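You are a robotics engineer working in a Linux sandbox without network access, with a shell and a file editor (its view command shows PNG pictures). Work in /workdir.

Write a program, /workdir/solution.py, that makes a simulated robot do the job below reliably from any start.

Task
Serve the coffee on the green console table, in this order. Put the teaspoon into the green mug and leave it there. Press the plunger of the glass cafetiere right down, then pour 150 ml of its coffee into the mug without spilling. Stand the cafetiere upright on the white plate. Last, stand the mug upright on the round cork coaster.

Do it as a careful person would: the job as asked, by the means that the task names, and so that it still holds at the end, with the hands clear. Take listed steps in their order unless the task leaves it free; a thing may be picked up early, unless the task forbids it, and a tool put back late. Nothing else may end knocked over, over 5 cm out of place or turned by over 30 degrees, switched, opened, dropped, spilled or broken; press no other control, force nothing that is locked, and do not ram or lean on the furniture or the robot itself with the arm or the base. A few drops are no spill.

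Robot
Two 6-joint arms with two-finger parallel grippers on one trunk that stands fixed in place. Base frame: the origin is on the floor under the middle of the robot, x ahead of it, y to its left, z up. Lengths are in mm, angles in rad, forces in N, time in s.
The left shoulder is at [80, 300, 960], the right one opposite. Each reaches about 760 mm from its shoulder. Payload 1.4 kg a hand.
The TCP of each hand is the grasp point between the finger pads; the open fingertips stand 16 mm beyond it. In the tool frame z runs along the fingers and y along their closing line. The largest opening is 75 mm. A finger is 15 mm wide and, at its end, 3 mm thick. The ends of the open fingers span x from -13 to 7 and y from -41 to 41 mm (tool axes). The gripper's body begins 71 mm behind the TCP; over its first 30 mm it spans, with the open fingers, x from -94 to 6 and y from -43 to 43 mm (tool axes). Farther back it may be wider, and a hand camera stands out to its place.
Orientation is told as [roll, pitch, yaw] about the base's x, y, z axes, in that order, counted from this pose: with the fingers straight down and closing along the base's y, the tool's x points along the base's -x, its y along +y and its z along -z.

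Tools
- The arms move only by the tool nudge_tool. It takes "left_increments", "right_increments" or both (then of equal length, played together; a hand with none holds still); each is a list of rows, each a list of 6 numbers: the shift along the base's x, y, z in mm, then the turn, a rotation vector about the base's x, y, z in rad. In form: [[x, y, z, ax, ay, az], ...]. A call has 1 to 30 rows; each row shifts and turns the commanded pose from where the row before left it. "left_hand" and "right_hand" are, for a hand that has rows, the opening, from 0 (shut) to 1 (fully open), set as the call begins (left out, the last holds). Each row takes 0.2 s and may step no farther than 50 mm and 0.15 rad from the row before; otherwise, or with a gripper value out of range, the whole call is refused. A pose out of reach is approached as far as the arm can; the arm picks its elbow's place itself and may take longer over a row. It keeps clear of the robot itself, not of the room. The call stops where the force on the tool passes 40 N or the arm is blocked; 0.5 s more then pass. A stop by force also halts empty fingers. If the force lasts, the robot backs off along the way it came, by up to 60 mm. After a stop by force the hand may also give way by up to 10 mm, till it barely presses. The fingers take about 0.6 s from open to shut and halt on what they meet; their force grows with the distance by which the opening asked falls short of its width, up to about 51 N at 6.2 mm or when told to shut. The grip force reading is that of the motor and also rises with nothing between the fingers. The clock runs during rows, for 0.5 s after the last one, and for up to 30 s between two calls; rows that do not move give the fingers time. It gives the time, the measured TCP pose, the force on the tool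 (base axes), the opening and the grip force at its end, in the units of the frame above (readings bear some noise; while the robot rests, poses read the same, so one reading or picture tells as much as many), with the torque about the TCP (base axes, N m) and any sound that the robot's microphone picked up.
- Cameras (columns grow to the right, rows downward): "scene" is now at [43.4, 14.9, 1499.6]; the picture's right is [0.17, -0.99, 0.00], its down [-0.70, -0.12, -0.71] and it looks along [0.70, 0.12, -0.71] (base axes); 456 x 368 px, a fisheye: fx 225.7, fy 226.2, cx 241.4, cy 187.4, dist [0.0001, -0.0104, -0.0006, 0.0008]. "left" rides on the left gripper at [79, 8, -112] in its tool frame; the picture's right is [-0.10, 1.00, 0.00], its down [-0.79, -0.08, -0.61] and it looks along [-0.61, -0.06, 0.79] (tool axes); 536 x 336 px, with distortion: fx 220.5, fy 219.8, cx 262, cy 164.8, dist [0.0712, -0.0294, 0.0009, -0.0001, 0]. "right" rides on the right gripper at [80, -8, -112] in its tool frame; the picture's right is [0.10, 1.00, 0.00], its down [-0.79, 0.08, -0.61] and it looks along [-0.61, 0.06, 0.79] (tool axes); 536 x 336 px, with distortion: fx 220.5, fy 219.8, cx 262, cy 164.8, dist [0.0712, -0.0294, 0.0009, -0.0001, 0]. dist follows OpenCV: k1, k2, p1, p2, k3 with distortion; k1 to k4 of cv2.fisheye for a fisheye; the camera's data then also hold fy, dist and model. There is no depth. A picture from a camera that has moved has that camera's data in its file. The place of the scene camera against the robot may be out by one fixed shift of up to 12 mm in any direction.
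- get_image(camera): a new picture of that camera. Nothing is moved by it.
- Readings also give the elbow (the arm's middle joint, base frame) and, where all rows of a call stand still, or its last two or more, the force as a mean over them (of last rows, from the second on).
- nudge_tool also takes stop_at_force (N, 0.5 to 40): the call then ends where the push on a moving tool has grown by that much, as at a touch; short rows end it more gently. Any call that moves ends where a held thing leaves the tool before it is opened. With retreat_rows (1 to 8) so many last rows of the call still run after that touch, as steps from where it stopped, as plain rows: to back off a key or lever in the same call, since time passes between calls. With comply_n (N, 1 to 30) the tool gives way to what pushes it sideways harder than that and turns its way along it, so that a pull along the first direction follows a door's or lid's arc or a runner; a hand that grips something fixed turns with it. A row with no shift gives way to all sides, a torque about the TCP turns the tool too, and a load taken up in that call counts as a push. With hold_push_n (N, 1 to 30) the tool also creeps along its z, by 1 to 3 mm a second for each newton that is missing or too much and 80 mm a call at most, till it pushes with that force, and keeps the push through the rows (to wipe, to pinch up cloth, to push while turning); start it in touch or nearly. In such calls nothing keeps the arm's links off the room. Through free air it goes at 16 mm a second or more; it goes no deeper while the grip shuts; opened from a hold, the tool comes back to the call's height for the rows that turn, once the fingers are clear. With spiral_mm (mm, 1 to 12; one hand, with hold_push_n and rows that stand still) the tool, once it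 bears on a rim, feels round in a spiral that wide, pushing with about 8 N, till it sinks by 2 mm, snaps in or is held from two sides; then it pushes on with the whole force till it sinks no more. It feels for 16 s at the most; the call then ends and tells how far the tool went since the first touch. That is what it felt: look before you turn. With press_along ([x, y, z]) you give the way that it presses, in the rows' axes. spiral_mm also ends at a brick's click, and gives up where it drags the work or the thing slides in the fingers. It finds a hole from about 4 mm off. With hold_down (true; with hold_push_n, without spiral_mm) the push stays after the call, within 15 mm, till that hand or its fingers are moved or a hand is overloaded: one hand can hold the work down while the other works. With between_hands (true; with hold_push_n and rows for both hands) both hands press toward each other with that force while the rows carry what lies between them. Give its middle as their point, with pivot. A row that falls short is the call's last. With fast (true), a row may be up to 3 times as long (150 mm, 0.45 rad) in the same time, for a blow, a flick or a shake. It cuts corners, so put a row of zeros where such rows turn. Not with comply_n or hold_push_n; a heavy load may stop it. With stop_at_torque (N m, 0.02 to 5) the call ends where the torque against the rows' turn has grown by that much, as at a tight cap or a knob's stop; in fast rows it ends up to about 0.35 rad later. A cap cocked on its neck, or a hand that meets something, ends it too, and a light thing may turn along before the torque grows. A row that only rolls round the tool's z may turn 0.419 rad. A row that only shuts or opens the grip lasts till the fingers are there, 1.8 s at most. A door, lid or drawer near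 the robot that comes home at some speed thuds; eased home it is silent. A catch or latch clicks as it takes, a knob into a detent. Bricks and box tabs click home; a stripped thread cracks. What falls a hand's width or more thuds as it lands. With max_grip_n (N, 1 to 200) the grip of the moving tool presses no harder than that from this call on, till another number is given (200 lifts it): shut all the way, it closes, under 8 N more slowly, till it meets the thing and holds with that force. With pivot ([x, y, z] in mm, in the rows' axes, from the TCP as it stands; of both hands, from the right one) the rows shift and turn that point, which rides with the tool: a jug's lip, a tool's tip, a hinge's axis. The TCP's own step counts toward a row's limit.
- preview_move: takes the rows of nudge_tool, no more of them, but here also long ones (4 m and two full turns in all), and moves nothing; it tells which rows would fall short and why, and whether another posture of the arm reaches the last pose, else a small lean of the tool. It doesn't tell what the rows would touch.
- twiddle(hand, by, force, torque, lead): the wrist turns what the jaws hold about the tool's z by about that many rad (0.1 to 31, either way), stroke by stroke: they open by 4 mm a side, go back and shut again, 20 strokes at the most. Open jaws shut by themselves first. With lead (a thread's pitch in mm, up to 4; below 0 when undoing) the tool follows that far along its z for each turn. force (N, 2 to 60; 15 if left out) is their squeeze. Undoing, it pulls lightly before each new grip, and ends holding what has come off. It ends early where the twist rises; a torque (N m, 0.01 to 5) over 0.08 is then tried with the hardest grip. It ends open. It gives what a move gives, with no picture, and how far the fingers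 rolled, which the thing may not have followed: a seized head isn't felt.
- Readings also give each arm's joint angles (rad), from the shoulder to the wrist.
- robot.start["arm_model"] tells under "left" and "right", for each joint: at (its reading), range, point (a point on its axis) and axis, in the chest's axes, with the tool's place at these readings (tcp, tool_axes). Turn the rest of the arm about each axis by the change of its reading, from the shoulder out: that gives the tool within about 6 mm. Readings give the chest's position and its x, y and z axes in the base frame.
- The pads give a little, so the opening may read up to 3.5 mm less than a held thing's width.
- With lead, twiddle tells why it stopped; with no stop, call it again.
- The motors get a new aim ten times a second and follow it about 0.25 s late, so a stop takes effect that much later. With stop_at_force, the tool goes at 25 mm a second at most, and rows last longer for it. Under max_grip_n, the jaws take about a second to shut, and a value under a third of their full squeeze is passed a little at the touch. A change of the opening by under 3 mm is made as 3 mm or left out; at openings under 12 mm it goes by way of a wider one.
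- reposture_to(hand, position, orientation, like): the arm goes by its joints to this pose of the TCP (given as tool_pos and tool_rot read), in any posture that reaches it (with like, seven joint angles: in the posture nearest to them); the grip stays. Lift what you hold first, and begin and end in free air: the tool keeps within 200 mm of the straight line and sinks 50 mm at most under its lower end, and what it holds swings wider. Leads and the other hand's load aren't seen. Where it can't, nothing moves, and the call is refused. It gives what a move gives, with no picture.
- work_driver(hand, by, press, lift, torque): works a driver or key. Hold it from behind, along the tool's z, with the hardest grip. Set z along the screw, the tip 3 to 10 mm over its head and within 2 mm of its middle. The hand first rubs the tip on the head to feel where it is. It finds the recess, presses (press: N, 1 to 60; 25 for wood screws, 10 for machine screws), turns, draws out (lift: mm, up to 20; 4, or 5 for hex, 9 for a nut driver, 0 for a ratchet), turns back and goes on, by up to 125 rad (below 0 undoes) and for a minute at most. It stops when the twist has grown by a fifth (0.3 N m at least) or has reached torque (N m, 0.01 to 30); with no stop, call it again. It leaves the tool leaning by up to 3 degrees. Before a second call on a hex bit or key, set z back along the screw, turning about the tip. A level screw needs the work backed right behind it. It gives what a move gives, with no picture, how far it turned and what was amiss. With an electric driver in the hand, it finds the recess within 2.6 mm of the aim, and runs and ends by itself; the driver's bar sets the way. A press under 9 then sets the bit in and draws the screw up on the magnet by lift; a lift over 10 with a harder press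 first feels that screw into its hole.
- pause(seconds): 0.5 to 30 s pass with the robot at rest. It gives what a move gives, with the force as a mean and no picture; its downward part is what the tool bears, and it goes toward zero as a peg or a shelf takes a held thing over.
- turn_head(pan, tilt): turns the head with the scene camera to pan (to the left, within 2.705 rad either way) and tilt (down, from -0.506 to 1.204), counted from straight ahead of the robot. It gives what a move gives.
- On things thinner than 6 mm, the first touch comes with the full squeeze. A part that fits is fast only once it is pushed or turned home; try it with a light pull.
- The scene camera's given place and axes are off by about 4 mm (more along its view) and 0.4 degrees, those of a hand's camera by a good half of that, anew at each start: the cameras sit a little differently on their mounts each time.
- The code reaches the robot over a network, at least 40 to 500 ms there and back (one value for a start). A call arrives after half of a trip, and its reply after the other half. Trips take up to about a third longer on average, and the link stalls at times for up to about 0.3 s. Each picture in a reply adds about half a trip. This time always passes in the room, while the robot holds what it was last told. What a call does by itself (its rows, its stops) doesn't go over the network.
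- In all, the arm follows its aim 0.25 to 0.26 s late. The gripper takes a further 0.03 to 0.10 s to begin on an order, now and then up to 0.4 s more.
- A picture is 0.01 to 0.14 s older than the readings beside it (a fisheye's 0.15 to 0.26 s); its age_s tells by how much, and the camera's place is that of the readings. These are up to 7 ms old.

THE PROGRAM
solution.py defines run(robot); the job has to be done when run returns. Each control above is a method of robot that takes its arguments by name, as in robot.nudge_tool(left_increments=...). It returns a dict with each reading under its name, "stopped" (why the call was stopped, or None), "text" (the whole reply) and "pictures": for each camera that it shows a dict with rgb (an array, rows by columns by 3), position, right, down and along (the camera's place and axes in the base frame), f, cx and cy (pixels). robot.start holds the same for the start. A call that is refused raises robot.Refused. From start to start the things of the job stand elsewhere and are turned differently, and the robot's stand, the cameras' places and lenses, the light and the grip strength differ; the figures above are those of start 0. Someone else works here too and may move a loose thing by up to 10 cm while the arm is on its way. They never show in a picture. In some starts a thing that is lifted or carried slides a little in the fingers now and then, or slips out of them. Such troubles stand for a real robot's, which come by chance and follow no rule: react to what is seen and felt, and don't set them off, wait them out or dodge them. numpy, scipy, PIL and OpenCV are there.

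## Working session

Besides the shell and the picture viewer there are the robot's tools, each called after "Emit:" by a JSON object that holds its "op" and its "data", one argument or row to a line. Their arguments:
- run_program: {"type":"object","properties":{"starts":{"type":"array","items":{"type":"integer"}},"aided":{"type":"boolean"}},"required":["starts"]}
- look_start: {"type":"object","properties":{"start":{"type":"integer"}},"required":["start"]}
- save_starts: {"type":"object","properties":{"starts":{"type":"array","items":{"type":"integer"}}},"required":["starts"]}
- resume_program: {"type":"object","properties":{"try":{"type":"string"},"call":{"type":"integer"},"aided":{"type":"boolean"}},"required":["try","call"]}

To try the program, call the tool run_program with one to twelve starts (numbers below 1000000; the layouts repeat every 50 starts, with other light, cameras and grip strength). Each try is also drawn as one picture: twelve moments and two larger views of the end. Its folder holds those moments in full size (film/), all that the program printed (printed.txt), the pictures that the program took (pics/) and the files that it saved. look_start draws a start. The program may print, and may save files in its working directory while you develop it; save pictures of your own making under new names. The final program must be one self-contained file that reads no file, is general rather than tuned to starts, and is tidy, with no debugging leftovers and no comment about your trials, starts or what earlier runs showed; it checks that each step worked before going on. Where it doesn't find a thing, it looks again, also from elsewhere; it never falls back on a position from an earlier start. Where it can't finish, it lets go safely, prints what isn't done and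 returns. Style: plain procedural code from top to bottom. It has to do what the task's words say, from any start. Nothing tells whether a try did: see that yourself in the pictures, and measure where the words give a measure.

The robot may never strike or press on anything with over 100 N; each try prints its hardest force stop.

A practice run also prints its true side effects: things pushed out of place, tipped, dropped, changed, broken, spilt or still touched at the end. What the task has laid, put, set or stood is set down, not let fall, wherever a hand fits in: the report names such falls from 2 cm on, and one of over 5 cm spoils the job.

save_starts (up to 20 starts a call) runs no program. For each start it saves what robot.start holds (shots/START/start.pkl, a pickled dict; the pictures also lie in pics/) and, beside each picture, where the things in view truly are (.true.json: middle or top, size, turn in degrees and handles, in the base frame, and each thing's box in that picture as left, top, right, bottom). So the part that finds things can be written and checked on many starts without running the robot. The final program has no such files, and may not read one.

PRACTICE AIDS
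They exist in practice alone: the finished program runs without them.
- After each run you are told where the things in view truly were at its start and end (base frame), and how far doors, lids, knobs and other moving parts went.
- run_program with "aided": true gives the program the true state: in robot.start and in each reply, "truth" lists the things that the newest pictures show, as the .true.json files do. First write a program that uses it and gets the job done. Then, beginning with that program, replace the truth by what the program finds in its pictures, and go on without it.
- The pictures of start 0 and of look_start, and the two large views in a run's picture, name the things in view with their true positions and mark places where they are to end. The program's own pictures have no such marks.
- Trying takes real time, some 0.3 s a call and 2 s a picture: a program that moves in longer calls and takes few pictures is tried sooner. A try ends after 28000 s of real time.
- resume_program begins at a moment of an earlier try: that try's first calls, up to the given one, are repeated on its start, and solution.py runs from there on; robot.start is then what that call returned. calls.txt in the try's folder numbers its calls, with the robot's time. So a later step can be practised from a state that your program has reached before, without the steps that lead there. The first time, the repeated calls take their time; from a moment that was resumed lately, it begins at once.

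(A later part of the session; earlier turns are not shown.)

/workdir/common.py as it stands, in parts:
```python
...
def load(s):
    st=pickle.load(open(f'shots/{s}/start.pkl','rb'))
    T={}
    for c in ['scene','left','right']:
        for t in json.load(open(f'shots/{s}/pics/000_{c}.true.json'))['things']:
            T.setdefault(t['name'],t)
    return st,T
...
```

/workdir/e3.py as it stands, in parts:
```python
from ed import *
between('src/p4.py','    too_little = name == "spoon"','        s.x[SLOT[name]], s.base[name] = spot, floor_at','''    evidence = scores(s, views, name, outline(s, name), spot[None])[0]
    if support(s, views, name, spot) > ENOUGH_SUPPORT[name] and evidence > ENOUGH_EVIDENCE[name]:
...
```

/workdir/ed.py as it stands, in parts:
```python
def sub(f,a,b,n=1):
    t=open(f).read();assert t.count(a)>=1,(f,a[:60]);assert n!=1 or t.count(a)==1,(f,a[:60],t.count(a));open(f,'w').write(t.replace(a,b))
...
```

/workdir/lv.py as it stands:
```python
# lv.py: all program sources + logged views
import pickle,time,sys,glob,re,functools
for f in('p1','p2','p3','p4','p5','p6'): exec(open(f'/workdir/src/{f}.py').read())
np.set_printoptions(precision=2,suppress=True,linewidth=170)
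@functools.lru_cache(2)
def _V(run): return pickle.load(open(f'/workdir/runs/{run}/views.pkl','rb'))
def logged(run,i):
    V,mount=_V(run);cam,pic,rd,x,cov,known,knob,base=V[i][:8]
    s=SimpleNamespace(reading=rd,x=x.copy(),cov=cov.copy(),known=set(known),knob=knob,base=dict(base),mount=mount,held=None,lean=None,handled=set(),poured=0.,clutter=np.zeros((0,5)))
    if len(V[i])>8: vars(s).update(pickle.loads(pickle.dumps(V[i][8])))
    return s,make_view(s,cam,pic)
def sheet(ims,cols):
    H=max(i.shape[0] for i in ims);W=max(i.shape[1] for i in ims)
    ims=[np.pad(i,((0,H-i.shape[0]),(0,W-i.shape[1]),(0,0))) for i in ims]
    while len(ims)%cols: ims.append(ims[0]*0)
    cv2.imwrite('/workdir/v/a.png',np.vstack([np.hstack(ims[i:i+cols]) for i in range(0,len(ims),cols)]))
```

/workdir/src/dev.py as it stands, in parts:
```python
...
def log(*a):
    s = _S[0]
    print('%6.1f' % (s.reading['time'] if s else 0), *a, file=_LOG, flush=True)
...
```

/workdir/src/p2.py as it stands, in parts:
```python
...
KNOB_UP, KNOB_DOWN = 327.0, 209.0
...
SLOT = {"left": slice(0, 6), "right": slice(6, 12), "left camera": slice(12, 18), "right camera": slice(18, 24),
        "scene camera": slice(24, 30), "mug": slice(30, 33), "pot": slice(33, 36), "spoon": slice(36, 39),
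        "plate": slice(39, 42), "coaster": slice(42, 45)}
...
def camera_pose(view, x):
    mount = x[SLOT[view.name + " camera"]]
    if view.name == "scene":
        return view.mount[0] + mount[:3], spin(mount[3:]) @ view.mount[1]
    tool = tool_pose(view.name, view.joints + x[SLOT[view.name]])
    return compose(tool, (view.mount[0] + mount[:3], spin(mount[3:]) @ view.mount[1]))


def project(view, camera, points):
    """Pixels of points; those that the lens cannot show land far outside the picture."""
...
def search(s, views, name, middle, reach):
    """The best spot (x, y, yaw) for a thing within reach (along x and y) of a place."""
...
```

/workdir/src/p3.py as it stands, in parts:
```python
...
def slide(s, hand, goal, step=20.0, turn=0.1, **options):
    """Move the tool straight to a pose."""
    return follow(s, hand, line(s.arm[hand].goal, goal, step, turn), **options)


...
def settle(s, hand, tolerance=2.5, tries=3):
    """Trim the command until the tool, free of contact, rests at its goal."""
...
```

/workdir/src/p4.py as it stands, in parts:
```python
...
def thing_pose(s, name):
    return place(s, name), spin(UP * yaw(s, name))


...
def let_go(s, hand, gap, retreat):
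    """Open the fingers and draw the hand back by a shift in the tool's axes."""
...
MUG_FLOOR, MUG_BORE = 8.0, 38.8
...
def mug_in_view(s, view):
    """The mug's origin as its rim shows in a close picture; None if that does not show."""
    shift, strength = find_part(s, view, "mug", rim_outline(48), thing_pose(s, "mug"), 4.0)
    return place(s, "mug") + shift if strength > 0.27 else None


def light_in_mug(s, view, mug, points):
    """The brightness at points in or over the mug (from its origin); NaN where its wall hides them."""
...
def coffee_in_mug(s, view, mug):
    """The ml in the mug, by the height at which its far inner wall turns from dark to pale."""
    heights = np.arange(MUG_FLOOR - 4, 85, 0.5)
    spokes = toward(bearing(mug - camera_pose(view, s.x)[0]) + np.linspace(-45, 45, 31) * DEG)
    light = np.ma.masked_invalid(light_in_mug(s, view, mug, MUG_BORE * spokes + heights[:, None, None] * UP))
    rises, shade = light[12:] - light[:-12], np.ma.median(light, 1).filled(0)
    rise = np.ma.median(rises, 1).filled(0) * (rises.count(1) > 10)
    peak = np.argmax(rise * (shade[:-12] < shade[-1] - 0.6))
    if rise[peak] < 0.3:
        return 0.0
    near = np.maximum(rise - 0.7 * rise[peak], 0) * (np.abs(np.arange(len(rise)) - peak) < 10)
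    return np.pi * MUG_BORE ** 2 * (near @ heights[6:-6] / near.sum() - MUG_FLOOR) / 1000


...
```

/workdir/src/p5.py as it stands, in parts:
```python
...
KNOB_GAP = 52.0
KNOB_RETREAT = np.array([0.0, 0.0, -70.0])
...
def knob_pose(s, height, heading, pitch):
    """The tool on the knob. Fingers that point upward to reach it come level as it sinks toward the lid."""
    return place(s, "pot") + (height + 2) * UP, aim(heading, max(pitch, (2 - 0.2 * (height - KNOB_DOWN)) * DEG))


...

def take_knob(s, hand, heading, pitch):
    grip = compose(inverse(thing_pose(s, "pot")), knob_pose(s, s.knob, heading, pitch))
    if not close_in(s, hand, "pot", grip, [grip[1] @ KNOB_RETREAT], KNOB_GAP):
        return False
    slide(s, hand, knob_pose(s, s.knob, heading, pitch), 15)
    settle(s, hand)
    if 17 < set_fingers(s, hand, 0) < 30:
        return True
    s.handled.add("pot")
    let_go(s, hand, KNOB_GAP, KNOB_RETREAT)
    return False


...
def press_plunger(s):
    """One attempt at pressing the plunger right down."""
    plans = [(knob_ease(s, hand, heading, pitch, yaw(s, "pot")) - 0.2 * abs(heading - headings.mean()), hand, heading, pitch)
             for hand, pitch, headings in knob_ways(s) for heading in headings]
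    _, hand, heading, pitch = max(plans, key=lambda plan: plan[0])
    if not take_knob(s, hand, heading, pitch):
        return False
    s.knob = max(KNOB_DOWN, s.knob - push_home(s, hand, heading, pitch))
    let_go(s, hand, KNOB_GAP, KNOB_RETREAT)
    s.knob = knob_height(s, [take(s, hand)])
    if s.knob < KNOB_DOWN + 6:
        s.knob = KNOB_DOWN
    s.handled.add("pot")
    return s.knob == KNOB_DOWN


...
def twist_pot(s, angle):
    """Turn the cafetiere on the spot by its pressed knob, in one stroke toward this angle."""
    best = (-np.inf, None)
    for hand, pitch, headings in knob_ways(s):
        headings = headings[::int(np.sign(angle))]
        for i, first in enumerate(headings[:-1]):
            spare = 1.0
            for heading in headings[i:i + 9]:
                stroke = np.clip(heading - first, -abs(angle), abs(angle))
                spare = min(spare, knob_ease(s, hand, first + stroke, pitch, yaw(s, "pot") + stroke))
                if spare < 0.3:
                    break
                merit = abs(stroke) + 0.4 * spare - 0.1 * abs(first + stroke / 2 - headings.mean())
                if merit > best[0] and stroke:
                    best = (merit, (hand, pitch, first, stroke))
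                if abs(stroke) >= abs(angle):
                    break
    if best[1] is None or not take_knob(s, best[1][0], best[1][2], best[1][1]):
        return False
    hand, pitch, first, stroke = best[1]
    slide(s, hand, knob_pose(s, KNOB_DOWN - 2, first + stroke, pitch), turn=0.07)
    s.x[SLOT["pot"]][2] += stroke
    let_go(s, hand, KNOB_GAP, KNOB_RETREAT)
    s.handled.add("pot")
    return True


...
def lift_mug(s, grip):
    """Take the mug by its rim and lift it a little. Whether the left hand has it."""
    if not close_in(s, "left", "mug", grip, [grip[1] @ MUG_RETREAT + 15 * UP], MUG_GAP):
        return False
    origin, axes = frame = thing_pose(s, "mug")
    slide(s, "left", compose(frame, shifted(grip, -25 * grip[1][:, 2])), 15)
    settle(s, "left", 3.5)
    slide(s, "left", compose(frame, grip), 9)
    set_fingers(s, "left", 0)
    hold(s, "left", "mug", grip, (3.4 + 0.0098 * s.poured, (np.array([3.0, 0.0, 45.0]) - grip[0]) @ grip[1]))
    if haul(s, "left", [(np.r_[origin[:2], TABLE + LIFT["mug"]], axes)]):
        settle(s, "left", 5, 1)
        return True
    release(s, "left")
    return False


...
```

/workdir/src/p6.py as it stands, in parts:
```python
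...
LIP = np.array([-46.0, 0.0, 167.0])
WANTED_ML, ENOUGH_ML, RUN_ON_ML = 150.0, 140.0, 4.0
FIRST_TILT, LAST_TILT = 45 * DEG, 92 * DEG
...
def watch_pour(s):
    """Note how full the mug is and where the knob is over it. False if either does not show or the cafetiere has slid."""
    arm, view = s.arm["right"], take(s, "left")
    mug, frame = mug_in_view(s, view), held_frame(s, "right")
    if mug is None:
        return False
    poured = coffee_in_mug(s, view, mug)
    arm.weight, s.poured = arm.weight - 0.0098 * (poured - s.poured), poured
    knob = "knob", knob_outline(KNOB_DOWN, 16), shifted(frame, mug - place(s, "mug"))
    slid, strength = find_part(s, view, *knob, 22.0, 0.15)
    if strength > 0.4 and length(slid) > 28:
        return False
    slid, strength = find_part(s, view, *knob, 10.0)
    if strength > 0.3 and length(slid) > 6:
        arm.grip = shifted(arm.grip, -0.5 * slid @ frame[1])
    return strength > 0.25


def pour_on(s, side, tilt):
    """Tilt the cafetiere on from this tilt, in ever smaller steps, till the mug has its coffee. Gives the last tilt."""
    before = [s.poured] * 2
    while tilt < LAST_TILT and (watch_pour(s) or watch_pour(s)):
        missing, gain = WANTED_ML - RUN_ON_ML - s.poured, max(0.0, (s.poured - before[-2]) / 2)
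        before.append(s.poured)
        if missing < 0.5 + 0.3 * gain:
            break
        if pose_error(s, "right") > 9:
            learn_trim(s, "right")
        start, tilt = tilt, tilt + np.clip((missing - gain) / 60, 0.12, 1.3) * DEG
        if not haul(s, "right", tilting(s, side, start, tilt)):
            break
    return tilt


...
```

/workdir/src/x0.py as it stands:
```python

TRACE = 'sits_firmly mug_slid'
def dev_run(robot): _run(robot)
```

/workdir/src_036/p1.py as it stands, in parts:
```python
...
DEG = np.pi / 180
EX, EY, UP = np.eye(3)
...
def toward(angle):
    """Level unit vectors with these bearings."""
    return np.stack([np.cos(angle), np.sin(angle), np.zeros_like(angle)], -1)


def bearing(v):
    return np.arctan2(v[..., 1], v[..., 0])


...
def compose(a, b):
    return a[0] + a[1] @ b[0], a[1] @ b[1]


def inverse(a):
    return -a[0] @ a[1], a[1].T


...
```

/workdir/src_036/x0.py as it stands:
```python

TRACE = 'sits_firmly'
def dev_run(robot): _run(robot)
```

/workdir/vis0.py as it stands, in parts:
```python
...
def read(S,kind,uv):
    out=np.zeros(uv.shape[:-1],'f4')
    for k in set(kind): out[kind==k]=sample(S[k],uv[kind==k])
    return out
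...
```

```bash
cd /workdir; for d in runs/03[2-7]_start*; do [ -f $d/log.txt ] || continue; echo -n "${d#runs/}: "; grep -E " ML |> pour_on" $d/log.txt | awk '/pour_on/{printf "| "; next} $3!=0 || seen {seen=1; printf "%s(%s) ", $3,$5}' ; echo; done | cut -c1-260; cat src/dev.py | sed -n 1,92p
```

```text
032_start111: | -3(62.5) 19(63.7) 45(64.9) 79(66.3) 100(67.1) 128(67.8) 131(68.0) 146(68.2) | 153(54.8) 
033_start110: 
034_start110: 
035_start110: 
036_start101: 11(64.0) 62(65.2) 84(66.5) 112(67.9) 117(67.1) 126(67.9) 129(67.5) 142(68.7) 149(68.2) | 154(54.2) 
036_start103: 8(64.0) 28(65.2) 71(67.0) 92(67.7) 121(68.9) 134(68.2) 136(69.4) 148(69.2) | 154(55.4) 
036_start104: 9(64.2) 34(64.6) 52(65.9) 85(67.3) 115(68.0) 127(68.8) 143(68.7) | 151(54.5) 
036_start106: 
036_start107: -4(62.8) 1(63.9) 35(65.3) 58(66.1) 91(67.6) 121(68.5) 139(68.7) | 152(55.1) 
036_start109: 56(64.9) 87(66.8) 116(67.9) 128(66.7) 135(67.1) 140(68.2) 144(67.4) 152(68.2) | 157(54.2) 
036_start110: | -3(63.3) 15(64.0) 43(65.1) 73(66.4) 110(67.5) 120(69.1) 141(68.7) | 151(54.7) 
036_start111: 27(64.0) 56(64.8) 91(66.1) 120(67.7) 136(67.8) 141(68.0) 152(67.2) | 156(53.8) 
036_start112: -4(63.4) 18(63.4) 43(64.7) 61(66.1) 96(67.3) 126(68.5) 132(68.6) 144(68.4) | 155(53.7) 
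036_start126: -3(62.7) 15(64.1) 43(65.4) 78(66.8) 108(67.3) 119(68.5) 132(67.6) 126(67.8) 138(68.9) 145(68.1) | 159(54.8) 
036_start138: 32(65.1) 69(67.0) 111(68.0) 118(68.0) 131(68.8) 142(68.1) | 145(54.8) 
036_start143: -4(62.6) 11(64.0) 34(64.8) 71(66.1) 99(66.9) 113(68.6) 136(67.7) 136(68.4) 146(68.4) | 148(55.1) 
037_start106: 1(62.7) 23(64.7) 49(65.6) 85(66.7) 104(67.2) 126(68.1) 146(68.4) | 152(53.6) 
037_start110: 1(63.1) 23(64.2) 60(65.6) 80(66.4) 117(67.2) 125(67.4) 137(67.7) 140(68.4) 146(68.6) | 158(54.3) 
037_start115: 59(65.4) 95(66.6) 118(66.8) 125(66.8) 138(67.1) 135(67.1) 145(67.2) | 148(53.2) 
037_start116: 31(65.2) 66(66.5) 0(67.5) 114(68.2) 151(69.6) | 165(55.6) 
037_start117: 27(65.0) 66(66.6) 94(67.6) 113(68.2) 125(68.5) 144(68.2) | 147(55.0) 
037_start118: 16(62.7) 27(63.8) 54(64.8) 80(66.5) 110(67.4) 134(68.1) 145(68.6) | 162(54.4) 
037_start120: 14(64.0) 72(65.0) 96(66.1) 102(66.5) 147(66.6) | 147(52.9) 
037_start121: 9(63.9) 37(65.3) 79(66.8) 107(67.2) 128(67.7) 145(67.8) | 143(54.2) 
037_start122: -2(63.3) 13(64.1) 0(65.6) 77(66.6) 110(68.0) 127(68.8) 140(68.5) 144(69.0) | 159(54.6) 
037_start127: 2(62.4) 29(63.9) 58(65.3) 93(66.2) 118(67.1) 121(67.1) 139(67.9) 145(67.7) | 149(53.8) 
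037_start128: 8(64.1) 35(65.9) 71(67.2) 110(67.8) 118(67.8) 129(68.4) 141(69.7) 160(68.3) | 139(54.5) 138(67.6) 157(68.3) | 153(54.3) 
037_start129: 1(63.7) 37(64.2) 56(65.2) 88(66.4) 103(67.8) 126(68.0) 137(68.5) 142(68.6) 158(68.7) | 155(53.8) 


# ================================================================ DEV ONLY
import pickle, time, traceback
np.set_printoptions(precision=1, suppress=True, linewidth=200)
_LOG = open('log.txt', 'w')
_S = [None]
_N = [0]; _moves = []
def log(*a):
    s = _S[0]
    print('%6.1f' % (s.reading['time'] if s else 0), *a, file=_LOG, flush=True)
def _fmt(v):
    if isinstance(v, (bool, np.bool_, str, type(None))): return str(v)
    if isinstance(v, (float, np.floating)): return '%.2f' % v
    if isinstance(v, np.ndarray) and v.size <= 6: return str(v.round(2))
    if isinstance(v, tuple) and len(v) == 2 and isinstance(v[1], np.ndarray) and v[1].shape == (3, 3):
        z, x = v[1][:, 2], v[1][:, 0]
        h, p = np.arctan2(z[1], z[0]), -np.arcsin(z[2]); m = aim(h, p).T @ v[1]
        return '<%s h%.0f p%.0f r%.0f>' % (v[0].round(0), h / DEG, p / DEG, np.arctan2(m[1, 0], m[0, 0]) / DEG)
    if isinstance(v, tuple) and len(v) <= 4: return '(' + ','.join(_fmt(k) for k in v) + ')'
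    if isinstance(v, int): return str(v)
    return '_'
_depth = [0]
def _trace(name):
    if name not in globals(): return
    f = globals()[name]
    def g(s, *a, **k):
        _S[0] = s
        log('  ' * _depth[0] + name, *map(_fmt, a), *('%s=%s' % (i, _fmt(j)) for i, j in k.items()))
        _depth[0] += 1
        try: r = f(s, *a, **k)
        finally: _depth[0] -= 1
        if r is not None: log('  ' * _depth[0] + '->', name, _fmt(r))
        return r
    globals()[name] = g
_follow, _refine, _take, _support = follow, refine, take, support
def follow(s, hand, poses, weights=None, **o):
    _S[0] = s
    r = _follow(s, hand, poses, weights, **o)
    t = true_pose(s, hand); R = s.reading; A = s.arm[hand]; q = joints_for(hand, poses[-1])
    _moves.append((hand, len(poses), q, true_joints(s, hand), A.way.copy(), A.trim.copy(), sag(hand, q, A.weight, A.centre), A.weight, s.held, R[hand + '_finger_gap'], R['time']))
    log('  ' * _depth[0] + '.', hand[0], len(poses), _fmt(poses[-1]), 'err', t[0] - poses[-1][0], turn_between(poses[-1][1], t[1]) / DEG,
        'lag %.0f' % length(read_pose(R, hand)[0] - s.arm[hand].command[0]), 'F', R[hand + '_force'], 'gap', R[hand + '_finger_gap'], R[hand + '_gripper_force'],
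        'w%.1f' % s.arm[hand].weight, r or '', R.get('sound') or '')
    return r
_views = []
def take(s, camera):
    v = _take(s, camera); _N[0] += 1; v.n = _N[0]
    _views.append((camera, v.picture, {k: u for k, u in s.reading.items() if k != 'pictures'}, s.x.copy(), s.cov.copy(), set(s.known), s.knob, dict(s.base), dict(held=s.held, clutter=s.clutter, lean=s.lean, arm={h: SimpleNamespace(**{k: u for k, u in vars(s.arm[h]).items() if k != 'view'}) for h in SIDE}, goals={h: s.arm[h].goal for h in SIDE})))
    log('  ' * _depth[0] + 'pic', len(_views) - 1, camera)
    return v
def refine(s, view, names):
    x0 = s.x.copy(); _refine(s, view, names); d = s.x - x0
    log('  ' * _depth[0] + 'refine', view.name, ' '.join('%s %s/%.2f' % (n[:3], (d[SLOT[n]] / [1, 1, DEG]), _support(s, [view], n, s.x[SLOT[n]])) for n in names),
        s.x[SLOT[view.name]] / DEG if view.name != 'scene' else '')
def where(s):
    log('AT', ' '.join('%s %s' % (n, s.x[SLOT[n]] / [1, 1, DEG]) for n in sorted(s.known)), 'knob', s.knob, 'lean', s.lean and round(s.lean / DEG), 'ml %.0f' % s.poured)
def snap(s, tag):
    where(s)
    d = {k: v for k, v in vars(s).items() if k != 'robot'}
    pickle.dump(d, open('snap_%s.pkl' % tag, 'wb')); log('SNAP', tag, 'calls', s.robot.n)
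class _Count:
    def __init__(self, r): self.r, self.n, self.start, self.Refused = r, 0, r.start, r.Refused
    def __getattr__(self, k):
        def f(**a):
            self.n += 1; return getattr(self.r, k)(**a)
        return f
def restore(robot, path):
    s = SimpleNamespace(robot=robot, **pickle.load(open('/workdir/runs/' + path, 'rb'))); _S[0] = s; return s
for _n in '''undisturbed measure close_in travel set_fingers pinch_spoon draw_spoon lay_spoon dip_spoon spoon_into_mug locate let_go press_plunger take_knob push_home knob_height twist_pot move_mug set_down mug_onto_coaster place_mug has_moved lift_mug peep pour_on take_pot fill_mug stand_on release pour_coffee pot_onto_plate'''.split() + TRACE.split(): _trace(_n)
_survey, _K = survey, [0]
def survey(s):
    r = _survey(s); _K[0] += 1; snap(s, str(_K[0])); return r
_ml, _part, _lean = coffee_in_mug, find_part, spoon_lean
def coffee_in_mug(s, v, m):
    r = _ml(s, v, m); log('  ' * _depth[0] + 'ML %.0f' % r, 'tilt %.1f' % (np.arccos(held_frame(s, 'right')[1][2, 2]) / DEG) if s.held else ''); return r
def find_part(s, v, n, *a):
    r = _part(s, v, n, *a); log('  ' * _depth[0] + 'part', n, r[0], '%.2f' % r[1]); return r
def spoon_lean(s, v, m):
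    r = _lean(s, v, m); log('  ' * _depth[0] + 'LEAN', r and round(r / DEG)); return r
_run = run
def run(robot):
    robot = _Count(robot)
    try: dev_run(robot)
    except Exception:
        log(traceback.format_exc()); print(traceback.format_exc()[-400:])
    finally:
        if _S[0]: where(_S[0]); pickle.dump((_views, _S[0].mount), open('views.pkl', 'wb')); pickle.dump(_moves, open('moves.pkl', 'wb'))
_mt = cv2.matchTemplate
def _match(a, b, m):
    r = _mt(a, b, m); log('  ' * _depth[0] + 'LIKE %.2f' % r.max(), np.array(np.unravel_index(np.argmax(r), r.shape)) - 14); return r
cv2.matchTemplate = _match
```

```bash
cd /workdir; export OMP_NUM_THREADS=1 OPENBLAS_NUM_THREADS=1; grep -E "^ (273.8|276.1|278.3|280.6|291.8) +pic" runs/037_start116/log.txt; grep -E "^ (272.0) +pic" runs/037_start122/log.txt; cat > t35.py <<'E'
exec(open('/workdir/lv.py').read())
ims=[]
for a in sys.argv[1:]:
    run,i=a.split('/'); s,v=logged(run,int(i)); mug=mug_in_view(s,v)
    c=project(v,camera_pose(v,s.x),mug+70*UP).astype(int)
    im=np.pad(v.picture['rgb'][...,::-1],((100,100),(100,100),(0,0)))[c[1]+20:c[1]+180,c[0]+20:c[0]+180]
    im=cv2.resize(np.ascontiguousarray(im),None,fx=3,fy=3,interpolation=cv2.INTER_CUBIC)
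    cv2.putText(im,a[-12:]+' %.0f'%coffee_in_mug(s,v,mug),(4,16),0,.5,(0,255,255),1); ims.append(im)
sheet(ims,3)
E
```

```text
 273.8       pic 61 left
 276.1       pic 62 left
 278.3       pic 63 left
 280.6       pic 64 left
 291.8     pic 65 left
 272.0       pic 66 left
```

```bash
cd /workdir; export OMP_NUM_THREADS=1 OPENBLAS_NUM_THREADS=1; python t35.py 037_start116/{61,62,63,64,65} 037_start122/66
```

```text
(no output)
```

View /workdir/v/a.png

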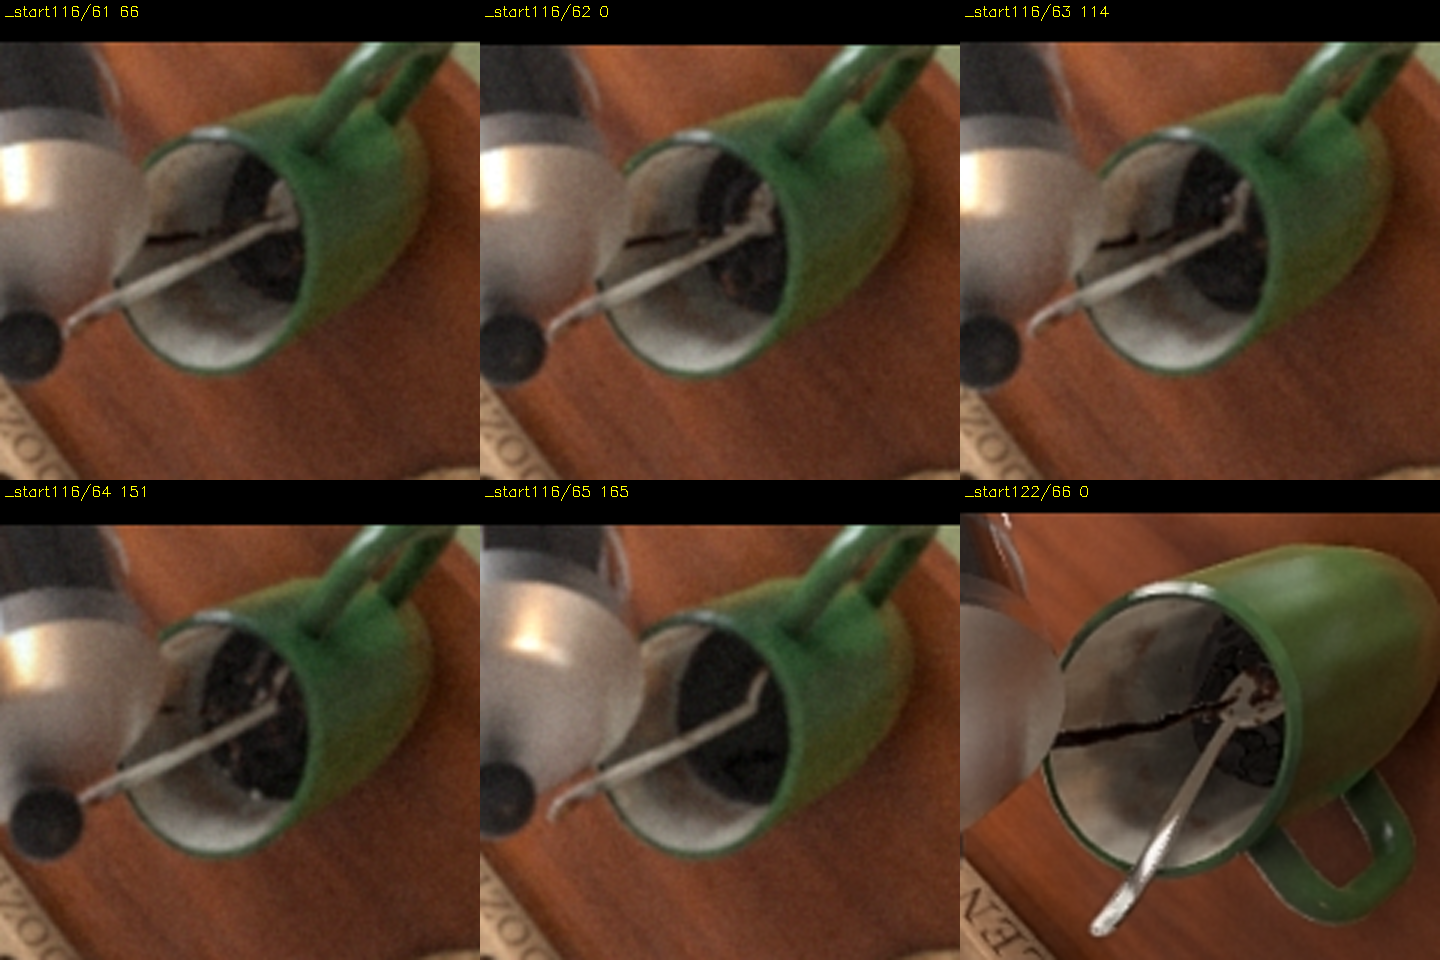

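```bash
cd /workdir; export OMP_NUM_THREADS=1 OPENBLAS_NUM_THREADS=1; cat > t36.py <<'E'
exec(open('/workdir/lv.py').read())
out={}
for d in sorted(glob.glob('runs/03[267]_start*/views.pkl')):
    run=d.split('/')[1]; L=open(f'runs/{run}/log.txt').read().split('\n'); last=None; rows=[]
    for l in L:
        m=re.search(r'pic (\d+) left',l)
        if m: last=int(m.group(1))
        m=re.search(r' ML (-?\d+) ?(tilt ([\d.]+))?',l)
        if m: rows.append((last,int(m.group(1)),float(m.group(3) or -1)))
    out[run]=[]
    for k,(i,ml,tilt) in enumerate(rows):
        if ml==0 and 47<tilt<60 and k%3: continue
        s,v=logged(run,i); mug=mug_in_view(s,v)
        if mug is None: continue
        heights=np.arange(MUG_FLOOR-4,85,0.5)
        spokes=toward(bearing(mug-camera_pose(v,s.x)[0])+np.linspace(-45,45,31)*DEG)
        light=light_in_mug(s,v,mug,MUG_BORE*spokes+heights[:,None,None]*UP)
        out[run].append((i,ml,tilt,light))
pickle.dump(out,open('v/ml.pkl','wb'))
E
time python t36.py; cat > t37.py <<'E'
import pickle,numpy as np
out=pickle.load(open('v/ml.pkl','rb')); heights=np.arange(4,85,0.5)
for run,rows in out.items():
    t=[]
    for i,ml,tilt,light in rows:
        light=np.ma.masked_invalid(light)
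        rises,shade=light[12:]-light[:-12],np.ma.median(light,1).filled(0)
        rise=np.ma.median(rises,1).filled(0)*(rises.count(1)>10)
        p=np.argmax(rise)
        t.append('%d:%.0f/%.2f/%.1f/%.1f'%(ml,4.73*(heights[p+6]-8),rise[p],shade[-1]-shade[p],shade[p]))
    print(run[:3],run[-3:],' '.join(t[:2]+t[4:5]+t[6:]))
E
python t37.py
```

```text
032 111 0:296/0.17/0.3/-0.9 0:291/0.18/0.3/-1.0 0:324/0.16/0.2/-1.0 0:319/0.17/0.3/-1.0 0:343/0.18/0.2/-0.9 0:289/0.19/0.5/-1.1 0:338/0.17/0.3/-0.8 0:336/0.19/0.3/-0.9 0:333/0.19/0.2/-0.9 -3:-5/0.43/1.4/-1.9 19:24/0.40/1.2/-1.8 45:47/0.47/1.4/-2.0 79:78/0.55/1.4/-2.0 100:99/0.63/1.5/-2.1 128:128/0.63/1.4/-2.0 131:130/0.76/1.6/-2.2 146:142/0.68/1.5/-2.1 153:151/0.68/1.4/-2.0
036 101 0:201/0.15/0.5/-1.0 0:305/0.13/0.3/-0.9 0:296/0.14/0.3/-0.9 0:293/0.14/0.3/-0.8 0:312/0.15/0.2/-0.8 0:300/0.18/0.3/-0.9 0:298/0.14/0.3/-0.9 11:5/0.35/1.1/-1.7 62:61/0.43/1.2/-1.5 84:80/0.44/1.1/-1.7 112:114/0.47/1.1/-1.8 117:116/0.58/1.2/-1.9 126:125/0.61/1.1/-1.7 129:128/0.65/1.2/-1.9 142:140/0.48/1.2/-1.9 149:144/0.46/1.2/-1.9 154:156/0.59/1.1/-1.4
036 103 0:336/0.17/0.2/-0.6 0:279/0.13/0.3/-0.9 0:333/0.13/0.1/-0.9 0:319/0.15/0.2/-0.9 0:312/0.17/0.3/-0.9 0:298/0.17/0.4/-1.0 0:305/0.16/0.4/-1.0 0:296/0.16/0.5/-1.1 8:7/0.40/1.3/-1.9 28:28/0.41/1.3/-1.9 71:76/0.37/1.2/-1.8 92:99/0.38/1.2/-1.8 121:125/0.41/1.2/-1.8 134:135/0.51/1.2/-1.8 136:132/0.49/1.2/-1.8 148:147/0.52/1.2/-1.8 154:154/0.56/1.3/-1.8
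036 104 0:319/0.16/0.3/-0.7 0:293/0.16/0.4/-0.9 0:305/0.12/0.3/-0.9 0:284/0.11/0.3/-1.1 0:348/0.14/0.1/-0.9 0:345/0.15/0.1/-0.9 9:9/0.30/0.8/-1.6 34:35/0.34/0.8/-1.6 52:52/0.31/1.0/-1.8 85:83/0.47/1.2/-1.9 115:116/0.46/1.1/-1.9 127:128/0.45/1.1/-1.8 143:144/0.58/1.1/-1.9 151:151/0.65/1.1/-1.9
036 106 0:329/0.15/0.3/-0.6 0:315/0.16/0.3/-0.7
036 107 0:298/0.13/0.5/-0.7 0:310/0.18/0.4/-0.9 0:348/0.15/0.1/-0.8 0:348/0.15/0.1/-0.8 0:345/0.14/0.1/-0.8 0:348/0.13/0.2/-0.8 -4:-5/0.32/1.3/-1.9 1:2/0.41/1.2/-1.9 35:35/0.51/1.3/-2.0 58:61/0.45/1.2/-1.9 91:88/0.49/1.3/-1.9 121:116/0.47/1.2/-1.8 139:137/0.56/1.2/-1.9 152:149/0.70/1.3/-2.0
036 109 0:322/0.16/0.3/-0.6 0:-2/0.23/0.8/-1.3 0:-5/0.22/0.5/-1.1 0:0/0.24/0.6/-1.2 0:0/0.22/0.6/-1.2 0:-2/0.25/0.5/-1.1 0:-5/0.27/0.4/-1.1 0:33/0.28/0.8/-1.4 56:57/0.45/1.2/-1.8 87:85/0.38/1.2/-1.8 116:118/0.44/1.2/-1.9 128:125/0.64/1.5/-2.1 135:135/0.58/1.3/-1.9 140:137/0.68/1.4/-2.1 144:144/0.68/1.5/-2.1 152:151/0.61/1.4/-2.0 157:156/0.64/1.4/-2.1
036 110 0:315/0.16/0.3/-0.8 0:303/0.21/0.3/-1.0 0:307/0.15/0.3/-0.9 0:296/0.16/0.3/-0.9 0:296/0.18/0.3/-0.9 0:296/0.20/0.4/-0.9 0:300/0.16/0.3/-0.9 0:300/0.15/0.3/-0.9 0:300/0.19/0.3/-0.9 -3:-5/0.32/1.2/-1.8 15:14/0.43/1.3/-1.9 43:40/0.43/1.3/-1.9 73:76/0.40/1.3/-1.9 110:106/0.39/1.1/-1.7 120:118/0.50/1.3/-1.9 141:140/0.58/1.3/-1.9 151:151/0.62/1.3/-1.9
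036 111 0:319/0.16/0.3/-0.8 0:317/0.15/0.3/-0.8 0:289/0.16/0.4/-1.0 0:296/0.16/0.3/-1.0 0:289/0.15/0.4/-1.1 0:-5/0.28/1.1/-1.8 27:28/0.49/1.2/-1.9 56:54/0.49/1.3/-2.0 91:92/0.54/1.3/-2.0 120:118/0.51/1.3/-2.0 136:137/0.63/1.2/-1.9 141:144/0.59/1.1/-1.8 152:151/0.65/1.2/-1.9 156:156/0.62/1.1/-1.8
036 112 0:315/0.17/0.4/-0.8 0:300/0.18/0.3/-0.9 0:298/0.16/0.3/-1.0 0:319/0.16/0.2/-0.9 0:319/0.16/0.2/-0.9 0:322/0.16/0.2/-0.9 -4:-5/0.35/1.1/-1.8 18:19/0.48/1.3/-2.0 43:47/0.51/1.2/-1.9 61:61/0.53/1.3/-2.0 96:92/0.46/1.3/-1.9 126:128/0.47/1.2/-1.9 132:130/0.57/1.2/-1.9 144:144/0.62/1.3/-2.0 155:156/0.61/1.3/-2.0
036 126 0:307/0.18/0.2/-0.7 0:300/0.14/0.2/-0.7 0:303/0.14/0.3/-0.9 0:291/0.14/0.3/-0.9 0:293/0.15/0.3/-0.9 0:270/0.15/0.5/-1.0 0:284/0.15/0.4/-1.0 -3:-5/0.34/1.2/-1.8 15:17/0.42/1.4/-1.9 43:45/0.53/1.4/-2.0 78:80/0.47/1.3/-1.8 108:109/0.55/1.2/-1.8 119:123/0.52/1.2/-1.8 132:135/0.56/1.2/-1.8 126:128/0.63/1.3/-1.8 138:135/0.57/1.3/-1.9 145:142/0.55/1.3/-1.9 159:158/0.66/1.3/-1.9
036 138 0:218/0.14/0.6/-1.0 0:293/0.16/0.5/-0.8 0:289/0.16/0.3/-0.9 0:300/0.16/0.3/-0.9 0:305/0.18/0.3/-0.9 0:307/0.17/0.3/-0.9 0:331/0.19/0.2/-0.8 0:326/0.18/0.2/-0.8 0:338/0.20/0.2/-0.8 0:317/0.17/0.3/-0.8 0:324/0.21/0.3/-0.8 32:31/0.40/1.4/-2.0 69:71/0.45/1.4/-1.9 111:111/0.46/1.3/-1.9 118:118/0.50/1.3/-1.9 131:132/0.58/1.4/-2.0 142:142/0.57/1.4/-1.9 145:147/0.59/1.3/-1.9
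036 143 0:293/0.18/0.4/-0.8 0:305/0.20/0.4/-0.9 0:300/0.19/0.3/-0.9 0:293/0.17/0.3/-1.0 0:303/0.17/0.3/-0.9 -4:-5/0.30/1.1/-1.7 11:9/0.41/1.2/-1.9 34:35/0.49/1.5/-2.1 71:76/0.48/1.3/-1.9 99:99/0.47/1.3/-1.9 113:114/0.49/1.2/-1.9 136:135/0.59/1.3/-1.9 136:140/0.66/1.3/-2.0 146:147/0.65/1.3/-2.0 148:154/0.52/1.2/-1.8
037 115 0:208/0.13/0.4/-1.0 0:298/0.18/0.2/-0.9 0:281/0.16/0.2/-1.1 0:272/0.12/0.3/-1.1 0:300/0.09/0.2/-1.0 0:-5/0.28/1.0/-1.8 0:24/0.13/0.8/-1.4 0:35/0.25/0.9/-1.7 59:57/0.49/1.1/-1.9 95:95/0.53/1.1/-1.9 118:118/0.66/1.2/-2.0 125:125/0.74/1.2/-2.0 138:137/0.45/1.0/-1.8 135:135/0.57/1.1/-1.8 145:142/0.60/1.2/-2.0 148:149/0.48/1.1/-1.8
037 116 0:331/0.18/0.2/-0.5 0:333/0.14/0.2/-0.8 0:324/0.15/0.2/-0.9 0:312/0.15/0.2/-0.9 0:341/0.17/0.2/-0.8 0:333/0.20/0.3/-0.9 0:326/0.14/0.1/-0.7 0:-5/0.28/1.2/-1.9 31:33/0.38/1.2/-1.9 66:69/0.33/1.1/-1.8 0:78/0.24/1.0/-1.7 114:111/0.40/1.2/-1.9 151:154/0.44/1.1/-1.7 165:166/0.50/1.3/-1.9
037 117 0:237/0.16/0.7/-0.8 0:225/0.17/0.7/-0.8 0:291/0.11/0.3/-0.5 0:279/0.11/0.3/-0.7 0:274/0.12/0.3/-0.9 0:281/0.10/0.3/-0.9 0:348/0.10/0.1/-0.7 0:348/0.10/0.1/-0.7 0:348/0.13/0.1/-0.5 0:-5/0.11/0.9/-1.4 0:-5/0.29/1.2/-1.7 27:26/0.35/1.2/-1.9 66:61/0.33/1.2/-1.8 94:92/0.37/1.2/-1.7 113:114/0.42/1.2/-1.8 125:121/0.48/1.2/-1.8 144:147/0.51/1.1/-1.7 147:149/0.47/1.1/-1.6
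037 120 0:196/0.18/0.7/-1.1 0:305/0.17/0.2/-0.9 0:307/0.14/0.2/-1.0 0:300/0.13/0.3/-1.0 0:307/0.13/0.2/-0.9 0:303/0.13/0.3/-1.0 0:310/0.14/0.3/-1.0 14:14/0.40/1.2/-1.9 72:73/0.56/1.2/-2.0 96:97/0.45/1.1/-1.9 102:102/0.67/1.3/-2.0 147:147/0.69/1.1/-1.8 147:147/0.65/1.1/-1.9
037 121 0:296/0.20/0.4/-0.7 0:279/0.13/0.5/-0.8 0:329/0.13/0.2/-0.7 0:345/0.14/0.2/-0.6 0:329/0.14/0.2/-0.7 0:322/0.18/0.3/-0.8 0:-5/0.23/1.1/-1.6 9:12/0.32/1.3/-1.8 37:40/0.37/1.3/-1.8 79:83/0.39/1.3/-1.7 107:109/0.46/1.3/-1.8 128:125/0.51/1.4/-1.9 145:144/0.57/1.3/-1.8 143:142/0.58/1.4/-1.8
037 122 0:324/0.17/0.4/-0.7 0:307/0.17/0.4/-0.8 0:326/0.16/0.2/-0.9 0:322/0.18/0.3/-0.9 0:326/0.20/0.3/-0.9 0:326/0.20/0.3/-0.9 -2:-5/0.41/1.3/-1.9 13:12/0.49/1.4/-2.0 0:38/0.28/1.2/-1.8 77:76/0.45/1.4/-1.9 110:109/0.48/1.3/-1.9 127:128/0.56/1.3/-1.9 140:137/0.56/1.3/-1.9 144:147/0.65/1.3/-1.9 159:168/0.56/0.9/-1.6
037 128 0:315/0.17/0.3/-0.4 0:298/0.26/0.4/-0.4 0:291/0.24/0.5/-0.7 0:298/0.25/0.5/-0.7 0:291/0.20/0.3/-0.7 0:307/0.17/0.4/-0.7 0:291/0.24/0.4/-0.7 8:7/0.34/1.0/-1.3 35:33/0.53/1.5/-1.7 71:71/0.49/1.3/-1.6 110:109/0.54/1.2/-1.4 118:118/0.64/1.4/-1.7 129:130/0.52/1.2/-1.3 141:144/0.49/1.3/-1.5 160:156/0.58/1.4/-1.4 139:137/0.71/1.7/-1.9 138:135/0.69/1.8/-1.9 157:163/0.62/1.2/-1.6 153:158/0.56/1.3/-1.4
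real	0m17.918s
user	0m13.975s
sys	0m2.899s
```

```bash
cd /workdir; cat > e.py <<'E'
from ed import *
sub('src/p4.py','''    peak = np.argmax(rise * (shade[:-12] < shade[-1] - 0.6))
    if rise[peak] < 0.3:
''','''    darkness = shade[-1] - shade[:-12]
    peak = np.argmax(rise * (darkness > 0.6))
    if rise[peak] * darkness[peak] < 0.19:
''')
sub('src/p6.py','poured = coffee_in_mug(s, view, mug)\n','poured = coffee_in_mug(s, view, mug) or s.poured\n')
sub('src/p6.py','150.0, 140.0, 4.0','150.0, 140.0, 5.0')
sub('src/p6.py','np.clip((missing - gain) / 60, 0.12, 1.3)','np.clip((missing - gain) / 80, 0.1, 1.3)')
sub('src/p5.py','''def take_knob(s, hand, heading, pitch):
    grip = compose(inverse(thing_pose(s, "pot")), knob_pose(s, s.knob, heading, pitch))''','''def take_knob(s, hand, height, heading, pitch):
    grip = compose(inverse(thing_pose(s, "pot")), knob_pose(s, height, heading, pitch))''')
sub('src/p5.py','slide(s, hand, knob_pose(s, s.knob, heading, pitch), 15)','slide(s, hand, knob_pose(s, height, heading, pitch), 15)')
sub('src/p5.py','if not take_knob(s, hand, heading, pitch):','if not take_knob(s, hand, s.knob, heading, pitch):')
sub('src/p5.py','''    if best[1] is None or not take_knob(s, best[1][0], best[1][2], best[1][1]):
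        return False
    hand, pitch, first, stroke = best[1]
    slide(s, hand, knob_pose(s, KNOB_DOWN - 2, first + stroke, pitch), turn=0.07)
    s.x[SLOT["pot"]][2] += stroke
    let_go(s, hand, KNOB_GAP, KNOB_RETREAT)
    s.handled.add("pot")
    return True
''','''    if best[1] is None:
        return
    hand, pitch, first, stroke = best[1]
    if take_knob(s, hand, KNOB_DOWN - 5, first, pitch):
        slide(s, hand, knob_pose(s, KNOB_DOWN - 6, first + stroke, pitch), turn=0.07)
        s.x[SLOT["pot"]][2] += stroke
        let_go(s, hand, KNOB_GAP, KNOB_RETREAT)
        s.handled.add("pot")
''')
E
PYTHONPATH=/workdir python e.py; W=170 ./lg.sh 037_start128 275 345; grep -h "set_fingers 2[0-9]\.\|set_fingers 1[7-9]\." runs/03[67]*/log.txt | awk '{print $4}' | sort | uniq -c
```

```text
 276.3  r 7 <[486 -520 1010] h40 p18 r0> err [1.1 -2.5 2.2] [0 -0.4 0.2] lag 2 F [2.5,-3.7,2.5] gap 41.2 0.1 w0.0 
 276.3 -> pour_coffee True
 276.3 travel left <[310 410 1100] h-25 p38 r0> gap=0
 282.7  l 27 <[310 410 1100] h-25 p38 r-0> err [-2.4 -1.5 -6.6] [0.4 1.3 -0.4] lag 6 F [2.8,0.4,0.6] gap 0.0 44.7 w0.0 
 282.7 travel right <[310 -410 1100] h25 p38 r-0> gap=0
 287.2  r 18 <[310 -410 1100] h25 p38 r0> err [1.7 -1.4 -0.8] [-0.1 0 -0.3] lag 3 F [-0.2,-3.2,2.9] gap 0.0 31.9 w0.0 
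 287.2 pic 69 scene
 287.2 pic 70 left
 287.2 pic 71 right
 287.2 AT coaster [573.2 252.6 -4] mug [521 29.1 44.2] plate [493 -396.5 -2.7] pot [495.5 -397.1 -49.5] knob 209.0 lean -37 ml 153
 287.2 SNAP 5 calls 157
 287.2 pot_onto_plate
 287.2 -> pot_onto_plate True
 287.2 pic 72 scene
 287.2 pic 73 left
 287.2 pic 74 right
 287.2 AT coaster [573.5 252.6 -4] mug [521.4 28.6 45.1] plate [493.2 -396.9 -2.8] pot [495.3 -397.4 -49.6] knob 209.0 lean -37 ml 153
 287.2 SNAP 6 calls 160
 287.2 pot_onto_plate
 287.2 -> pot_onto_plate True
 287.2 mug_onto_coaster
 287.2 lift_mug <[-39 -10 92] h-76 p48 r-0>
 287.2 close_in left mug <[-39 -10 92] h-76 p48 r-0> _ 36.00
 287.2 travel left <[473 10 1077] h-30 p48 r-0> 36.00
 301.4  l 33 <[473 10 1077] h-30 p48 r0> err [-0.5 -2.6 -1.7] [0.4 0.5 -0.1] lag 4 F [-0.5,1.7,-0.4] gap 36.0 0.1 w0.0 
 301.4 pic 75 scene
 301.4 pic 76 right
 301.4 pic 77 left
 307.2  l 4 <[485 4 1023] h-31 p48 r0> err [-0.7 -1.1 -9.3] [0.9 1.2 -0.6] lag 4 F [6.2,-4.2,3.2] gap 36.0 0.1 w0.0 
 308.5  l 1 <[485 4 1023] h-31 p48 r0> err [-0.6 -0.6 -8] [0.5 1 -0.1] lag 14 F [5.7,-3.9,1.8] gap 36.0 0.1 w0.0 
 309.8  l 1 <[485 4 1023] h-31 p48 r0> err [-0.9 0.4 -1.4] [-0.1 0.2 -0.1] lag 12 F [4.2,-3.9,1.5] gap 36.0 0.0 w0.0 
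 311.4  l 3 <[499 -5 1004] h-31 p48 r0> err [0.4 -0.4 6.9] [-0.4 -0.9 -0.1] lag 7 F [-7.2,5.5,-2.4] gap 36.0 0.0 w0.0 
 313.5 -> set_fingers 4.80
 315.6  l 5 <[499 -5 1024] h-24 p48 r9> err [-2.4 0.9 3.8] [-0.1 0 -0.1] lag 40 F [-6.4,4.7,-9.1] gap 4.8 60.0 w4.9 
 315.6 -> lift_mug True
 315.6 stand_on left coaster _
 318.4  l 8 <[525 107 1026] h-24 p48 r9> err [-2.4 1 -2.3] [0.6 0.6 -0.2] lag 50 F [11.4,-5.9,-0.2] gap 4.8 60.0 w4.9 
 318.4 sits_firmly left
 318.4 mug_slid left
 318.4 pic 78 left
 318.4 -> mug_slid 4.74
 318.4 -> sits_firmly True
      1 21.80
      1 22.20
      1 23.00
      2 23.10
      1 23.20
      1 23.40
      1 23.50
      6 23.80
      6 23.90
      4 24.00
      7 24.10
      7 24.20
      2 24.30
      2 24.40
      5 24.50
      1 24.60
      3 24.80
      1 25.40
      2 25.60
      3 25.70
      6 25.80
      8 25.90
      5 26.00
      2 26.20
      1 26.30
      4 26.40
      1 26.50
```

```bash
cd /workdir; export OMP_NUM_THREADS=1 OPENBLAS_NUM_THREADS=1; cat > e.py <<'E'
from ed import *
sub('src/p5.py','''    slide(s, "left", compose(frame, grip), 9)
    set_fingers''','''    slide(s, "left", compose(frame, grip), 9)
    settle(s, "left", 4, 1)
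    set_fingers''')
E
PYTHONPATH=/workdir python e.py; ./build.sh; timeout 550 python sim.py "range(0,50,5)" 3 2>&1 | tail -14; ./build.sh src/x0.py; cat build.sh
```

```text
1858 solution.py
 0 ok r895 s9 11s P0.6|SHOVE coaster [-18. -86.]|P0.6|SLIP spoon|P0.6|SLIP mug|move1.3|pl-40
 5 ok r1147 s11 13s P5.8|R3.7|SLIP spoon|relay|P0.6|move2.0|tw-104!|SLID|!let_go<release r c14 j-0.10|!travel<rest r c46 j-0.08|tw23!|pl-40
10 ok r781 s8 8s P2.9|SHOVE coaster [19. 65.]|P2.8|tw74!|pl-50
15 ok r971 s9 6s P0.9|SHOVE pot [-36. -38.]|tw41!|SLID|SLIP pot|pl-40
20 ok r1114 s12 16s P0.9|SHOVE pot [-45.  88.]|SLIP mug|move10.1|move9.8|tw168!|move3.8|tw90!|pl-40|SLID
25 ok r1060 s10 14s P3.1|SHOVE coaster [ 59. -45.]|SLIP mug|move1.0|move1.2|SLIP pot|tw29!|pl-50
30 ok r967 s10 11s P0.9|SLIP mug|move1.9|tw-104!|SLIP pot|!let_go<release r c41 j-0.02|tw31!|pl-40
35 ok r1182 s12 14s P0.7|SHOVE pot [37. 20.]|move2.5|tw-82!|SLID|!let_go<release r c6 j-0.45|!travel<rest r c12 j-0.42|long46|tw23!|pl-40|SLIP pot|tw-39!|pl-40
40 ok r849 s9 18s P0.7|SHOVE pot [  7. -58.]|SLIP mug|move1.6|tw29!|pl-40
45 ok r1064 s11 15s P1.0|move1.8|tw57!|SLID|tw25!|pl-40|SLIP mug
1953 solution.py
#!/bin/bash
# build.sh            -> final ; build.sh exp.py -> dev build with exp.py (defines TRACE, dev_run)
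cd /workdir
if [ -z "$1" ]; then cat src/p[1-9].py > solution.py; else cat src/p[1-9].py "$1" src/dev.py > solution.py; fi
python -m py_compile solution.py && wc -l solution.py
```

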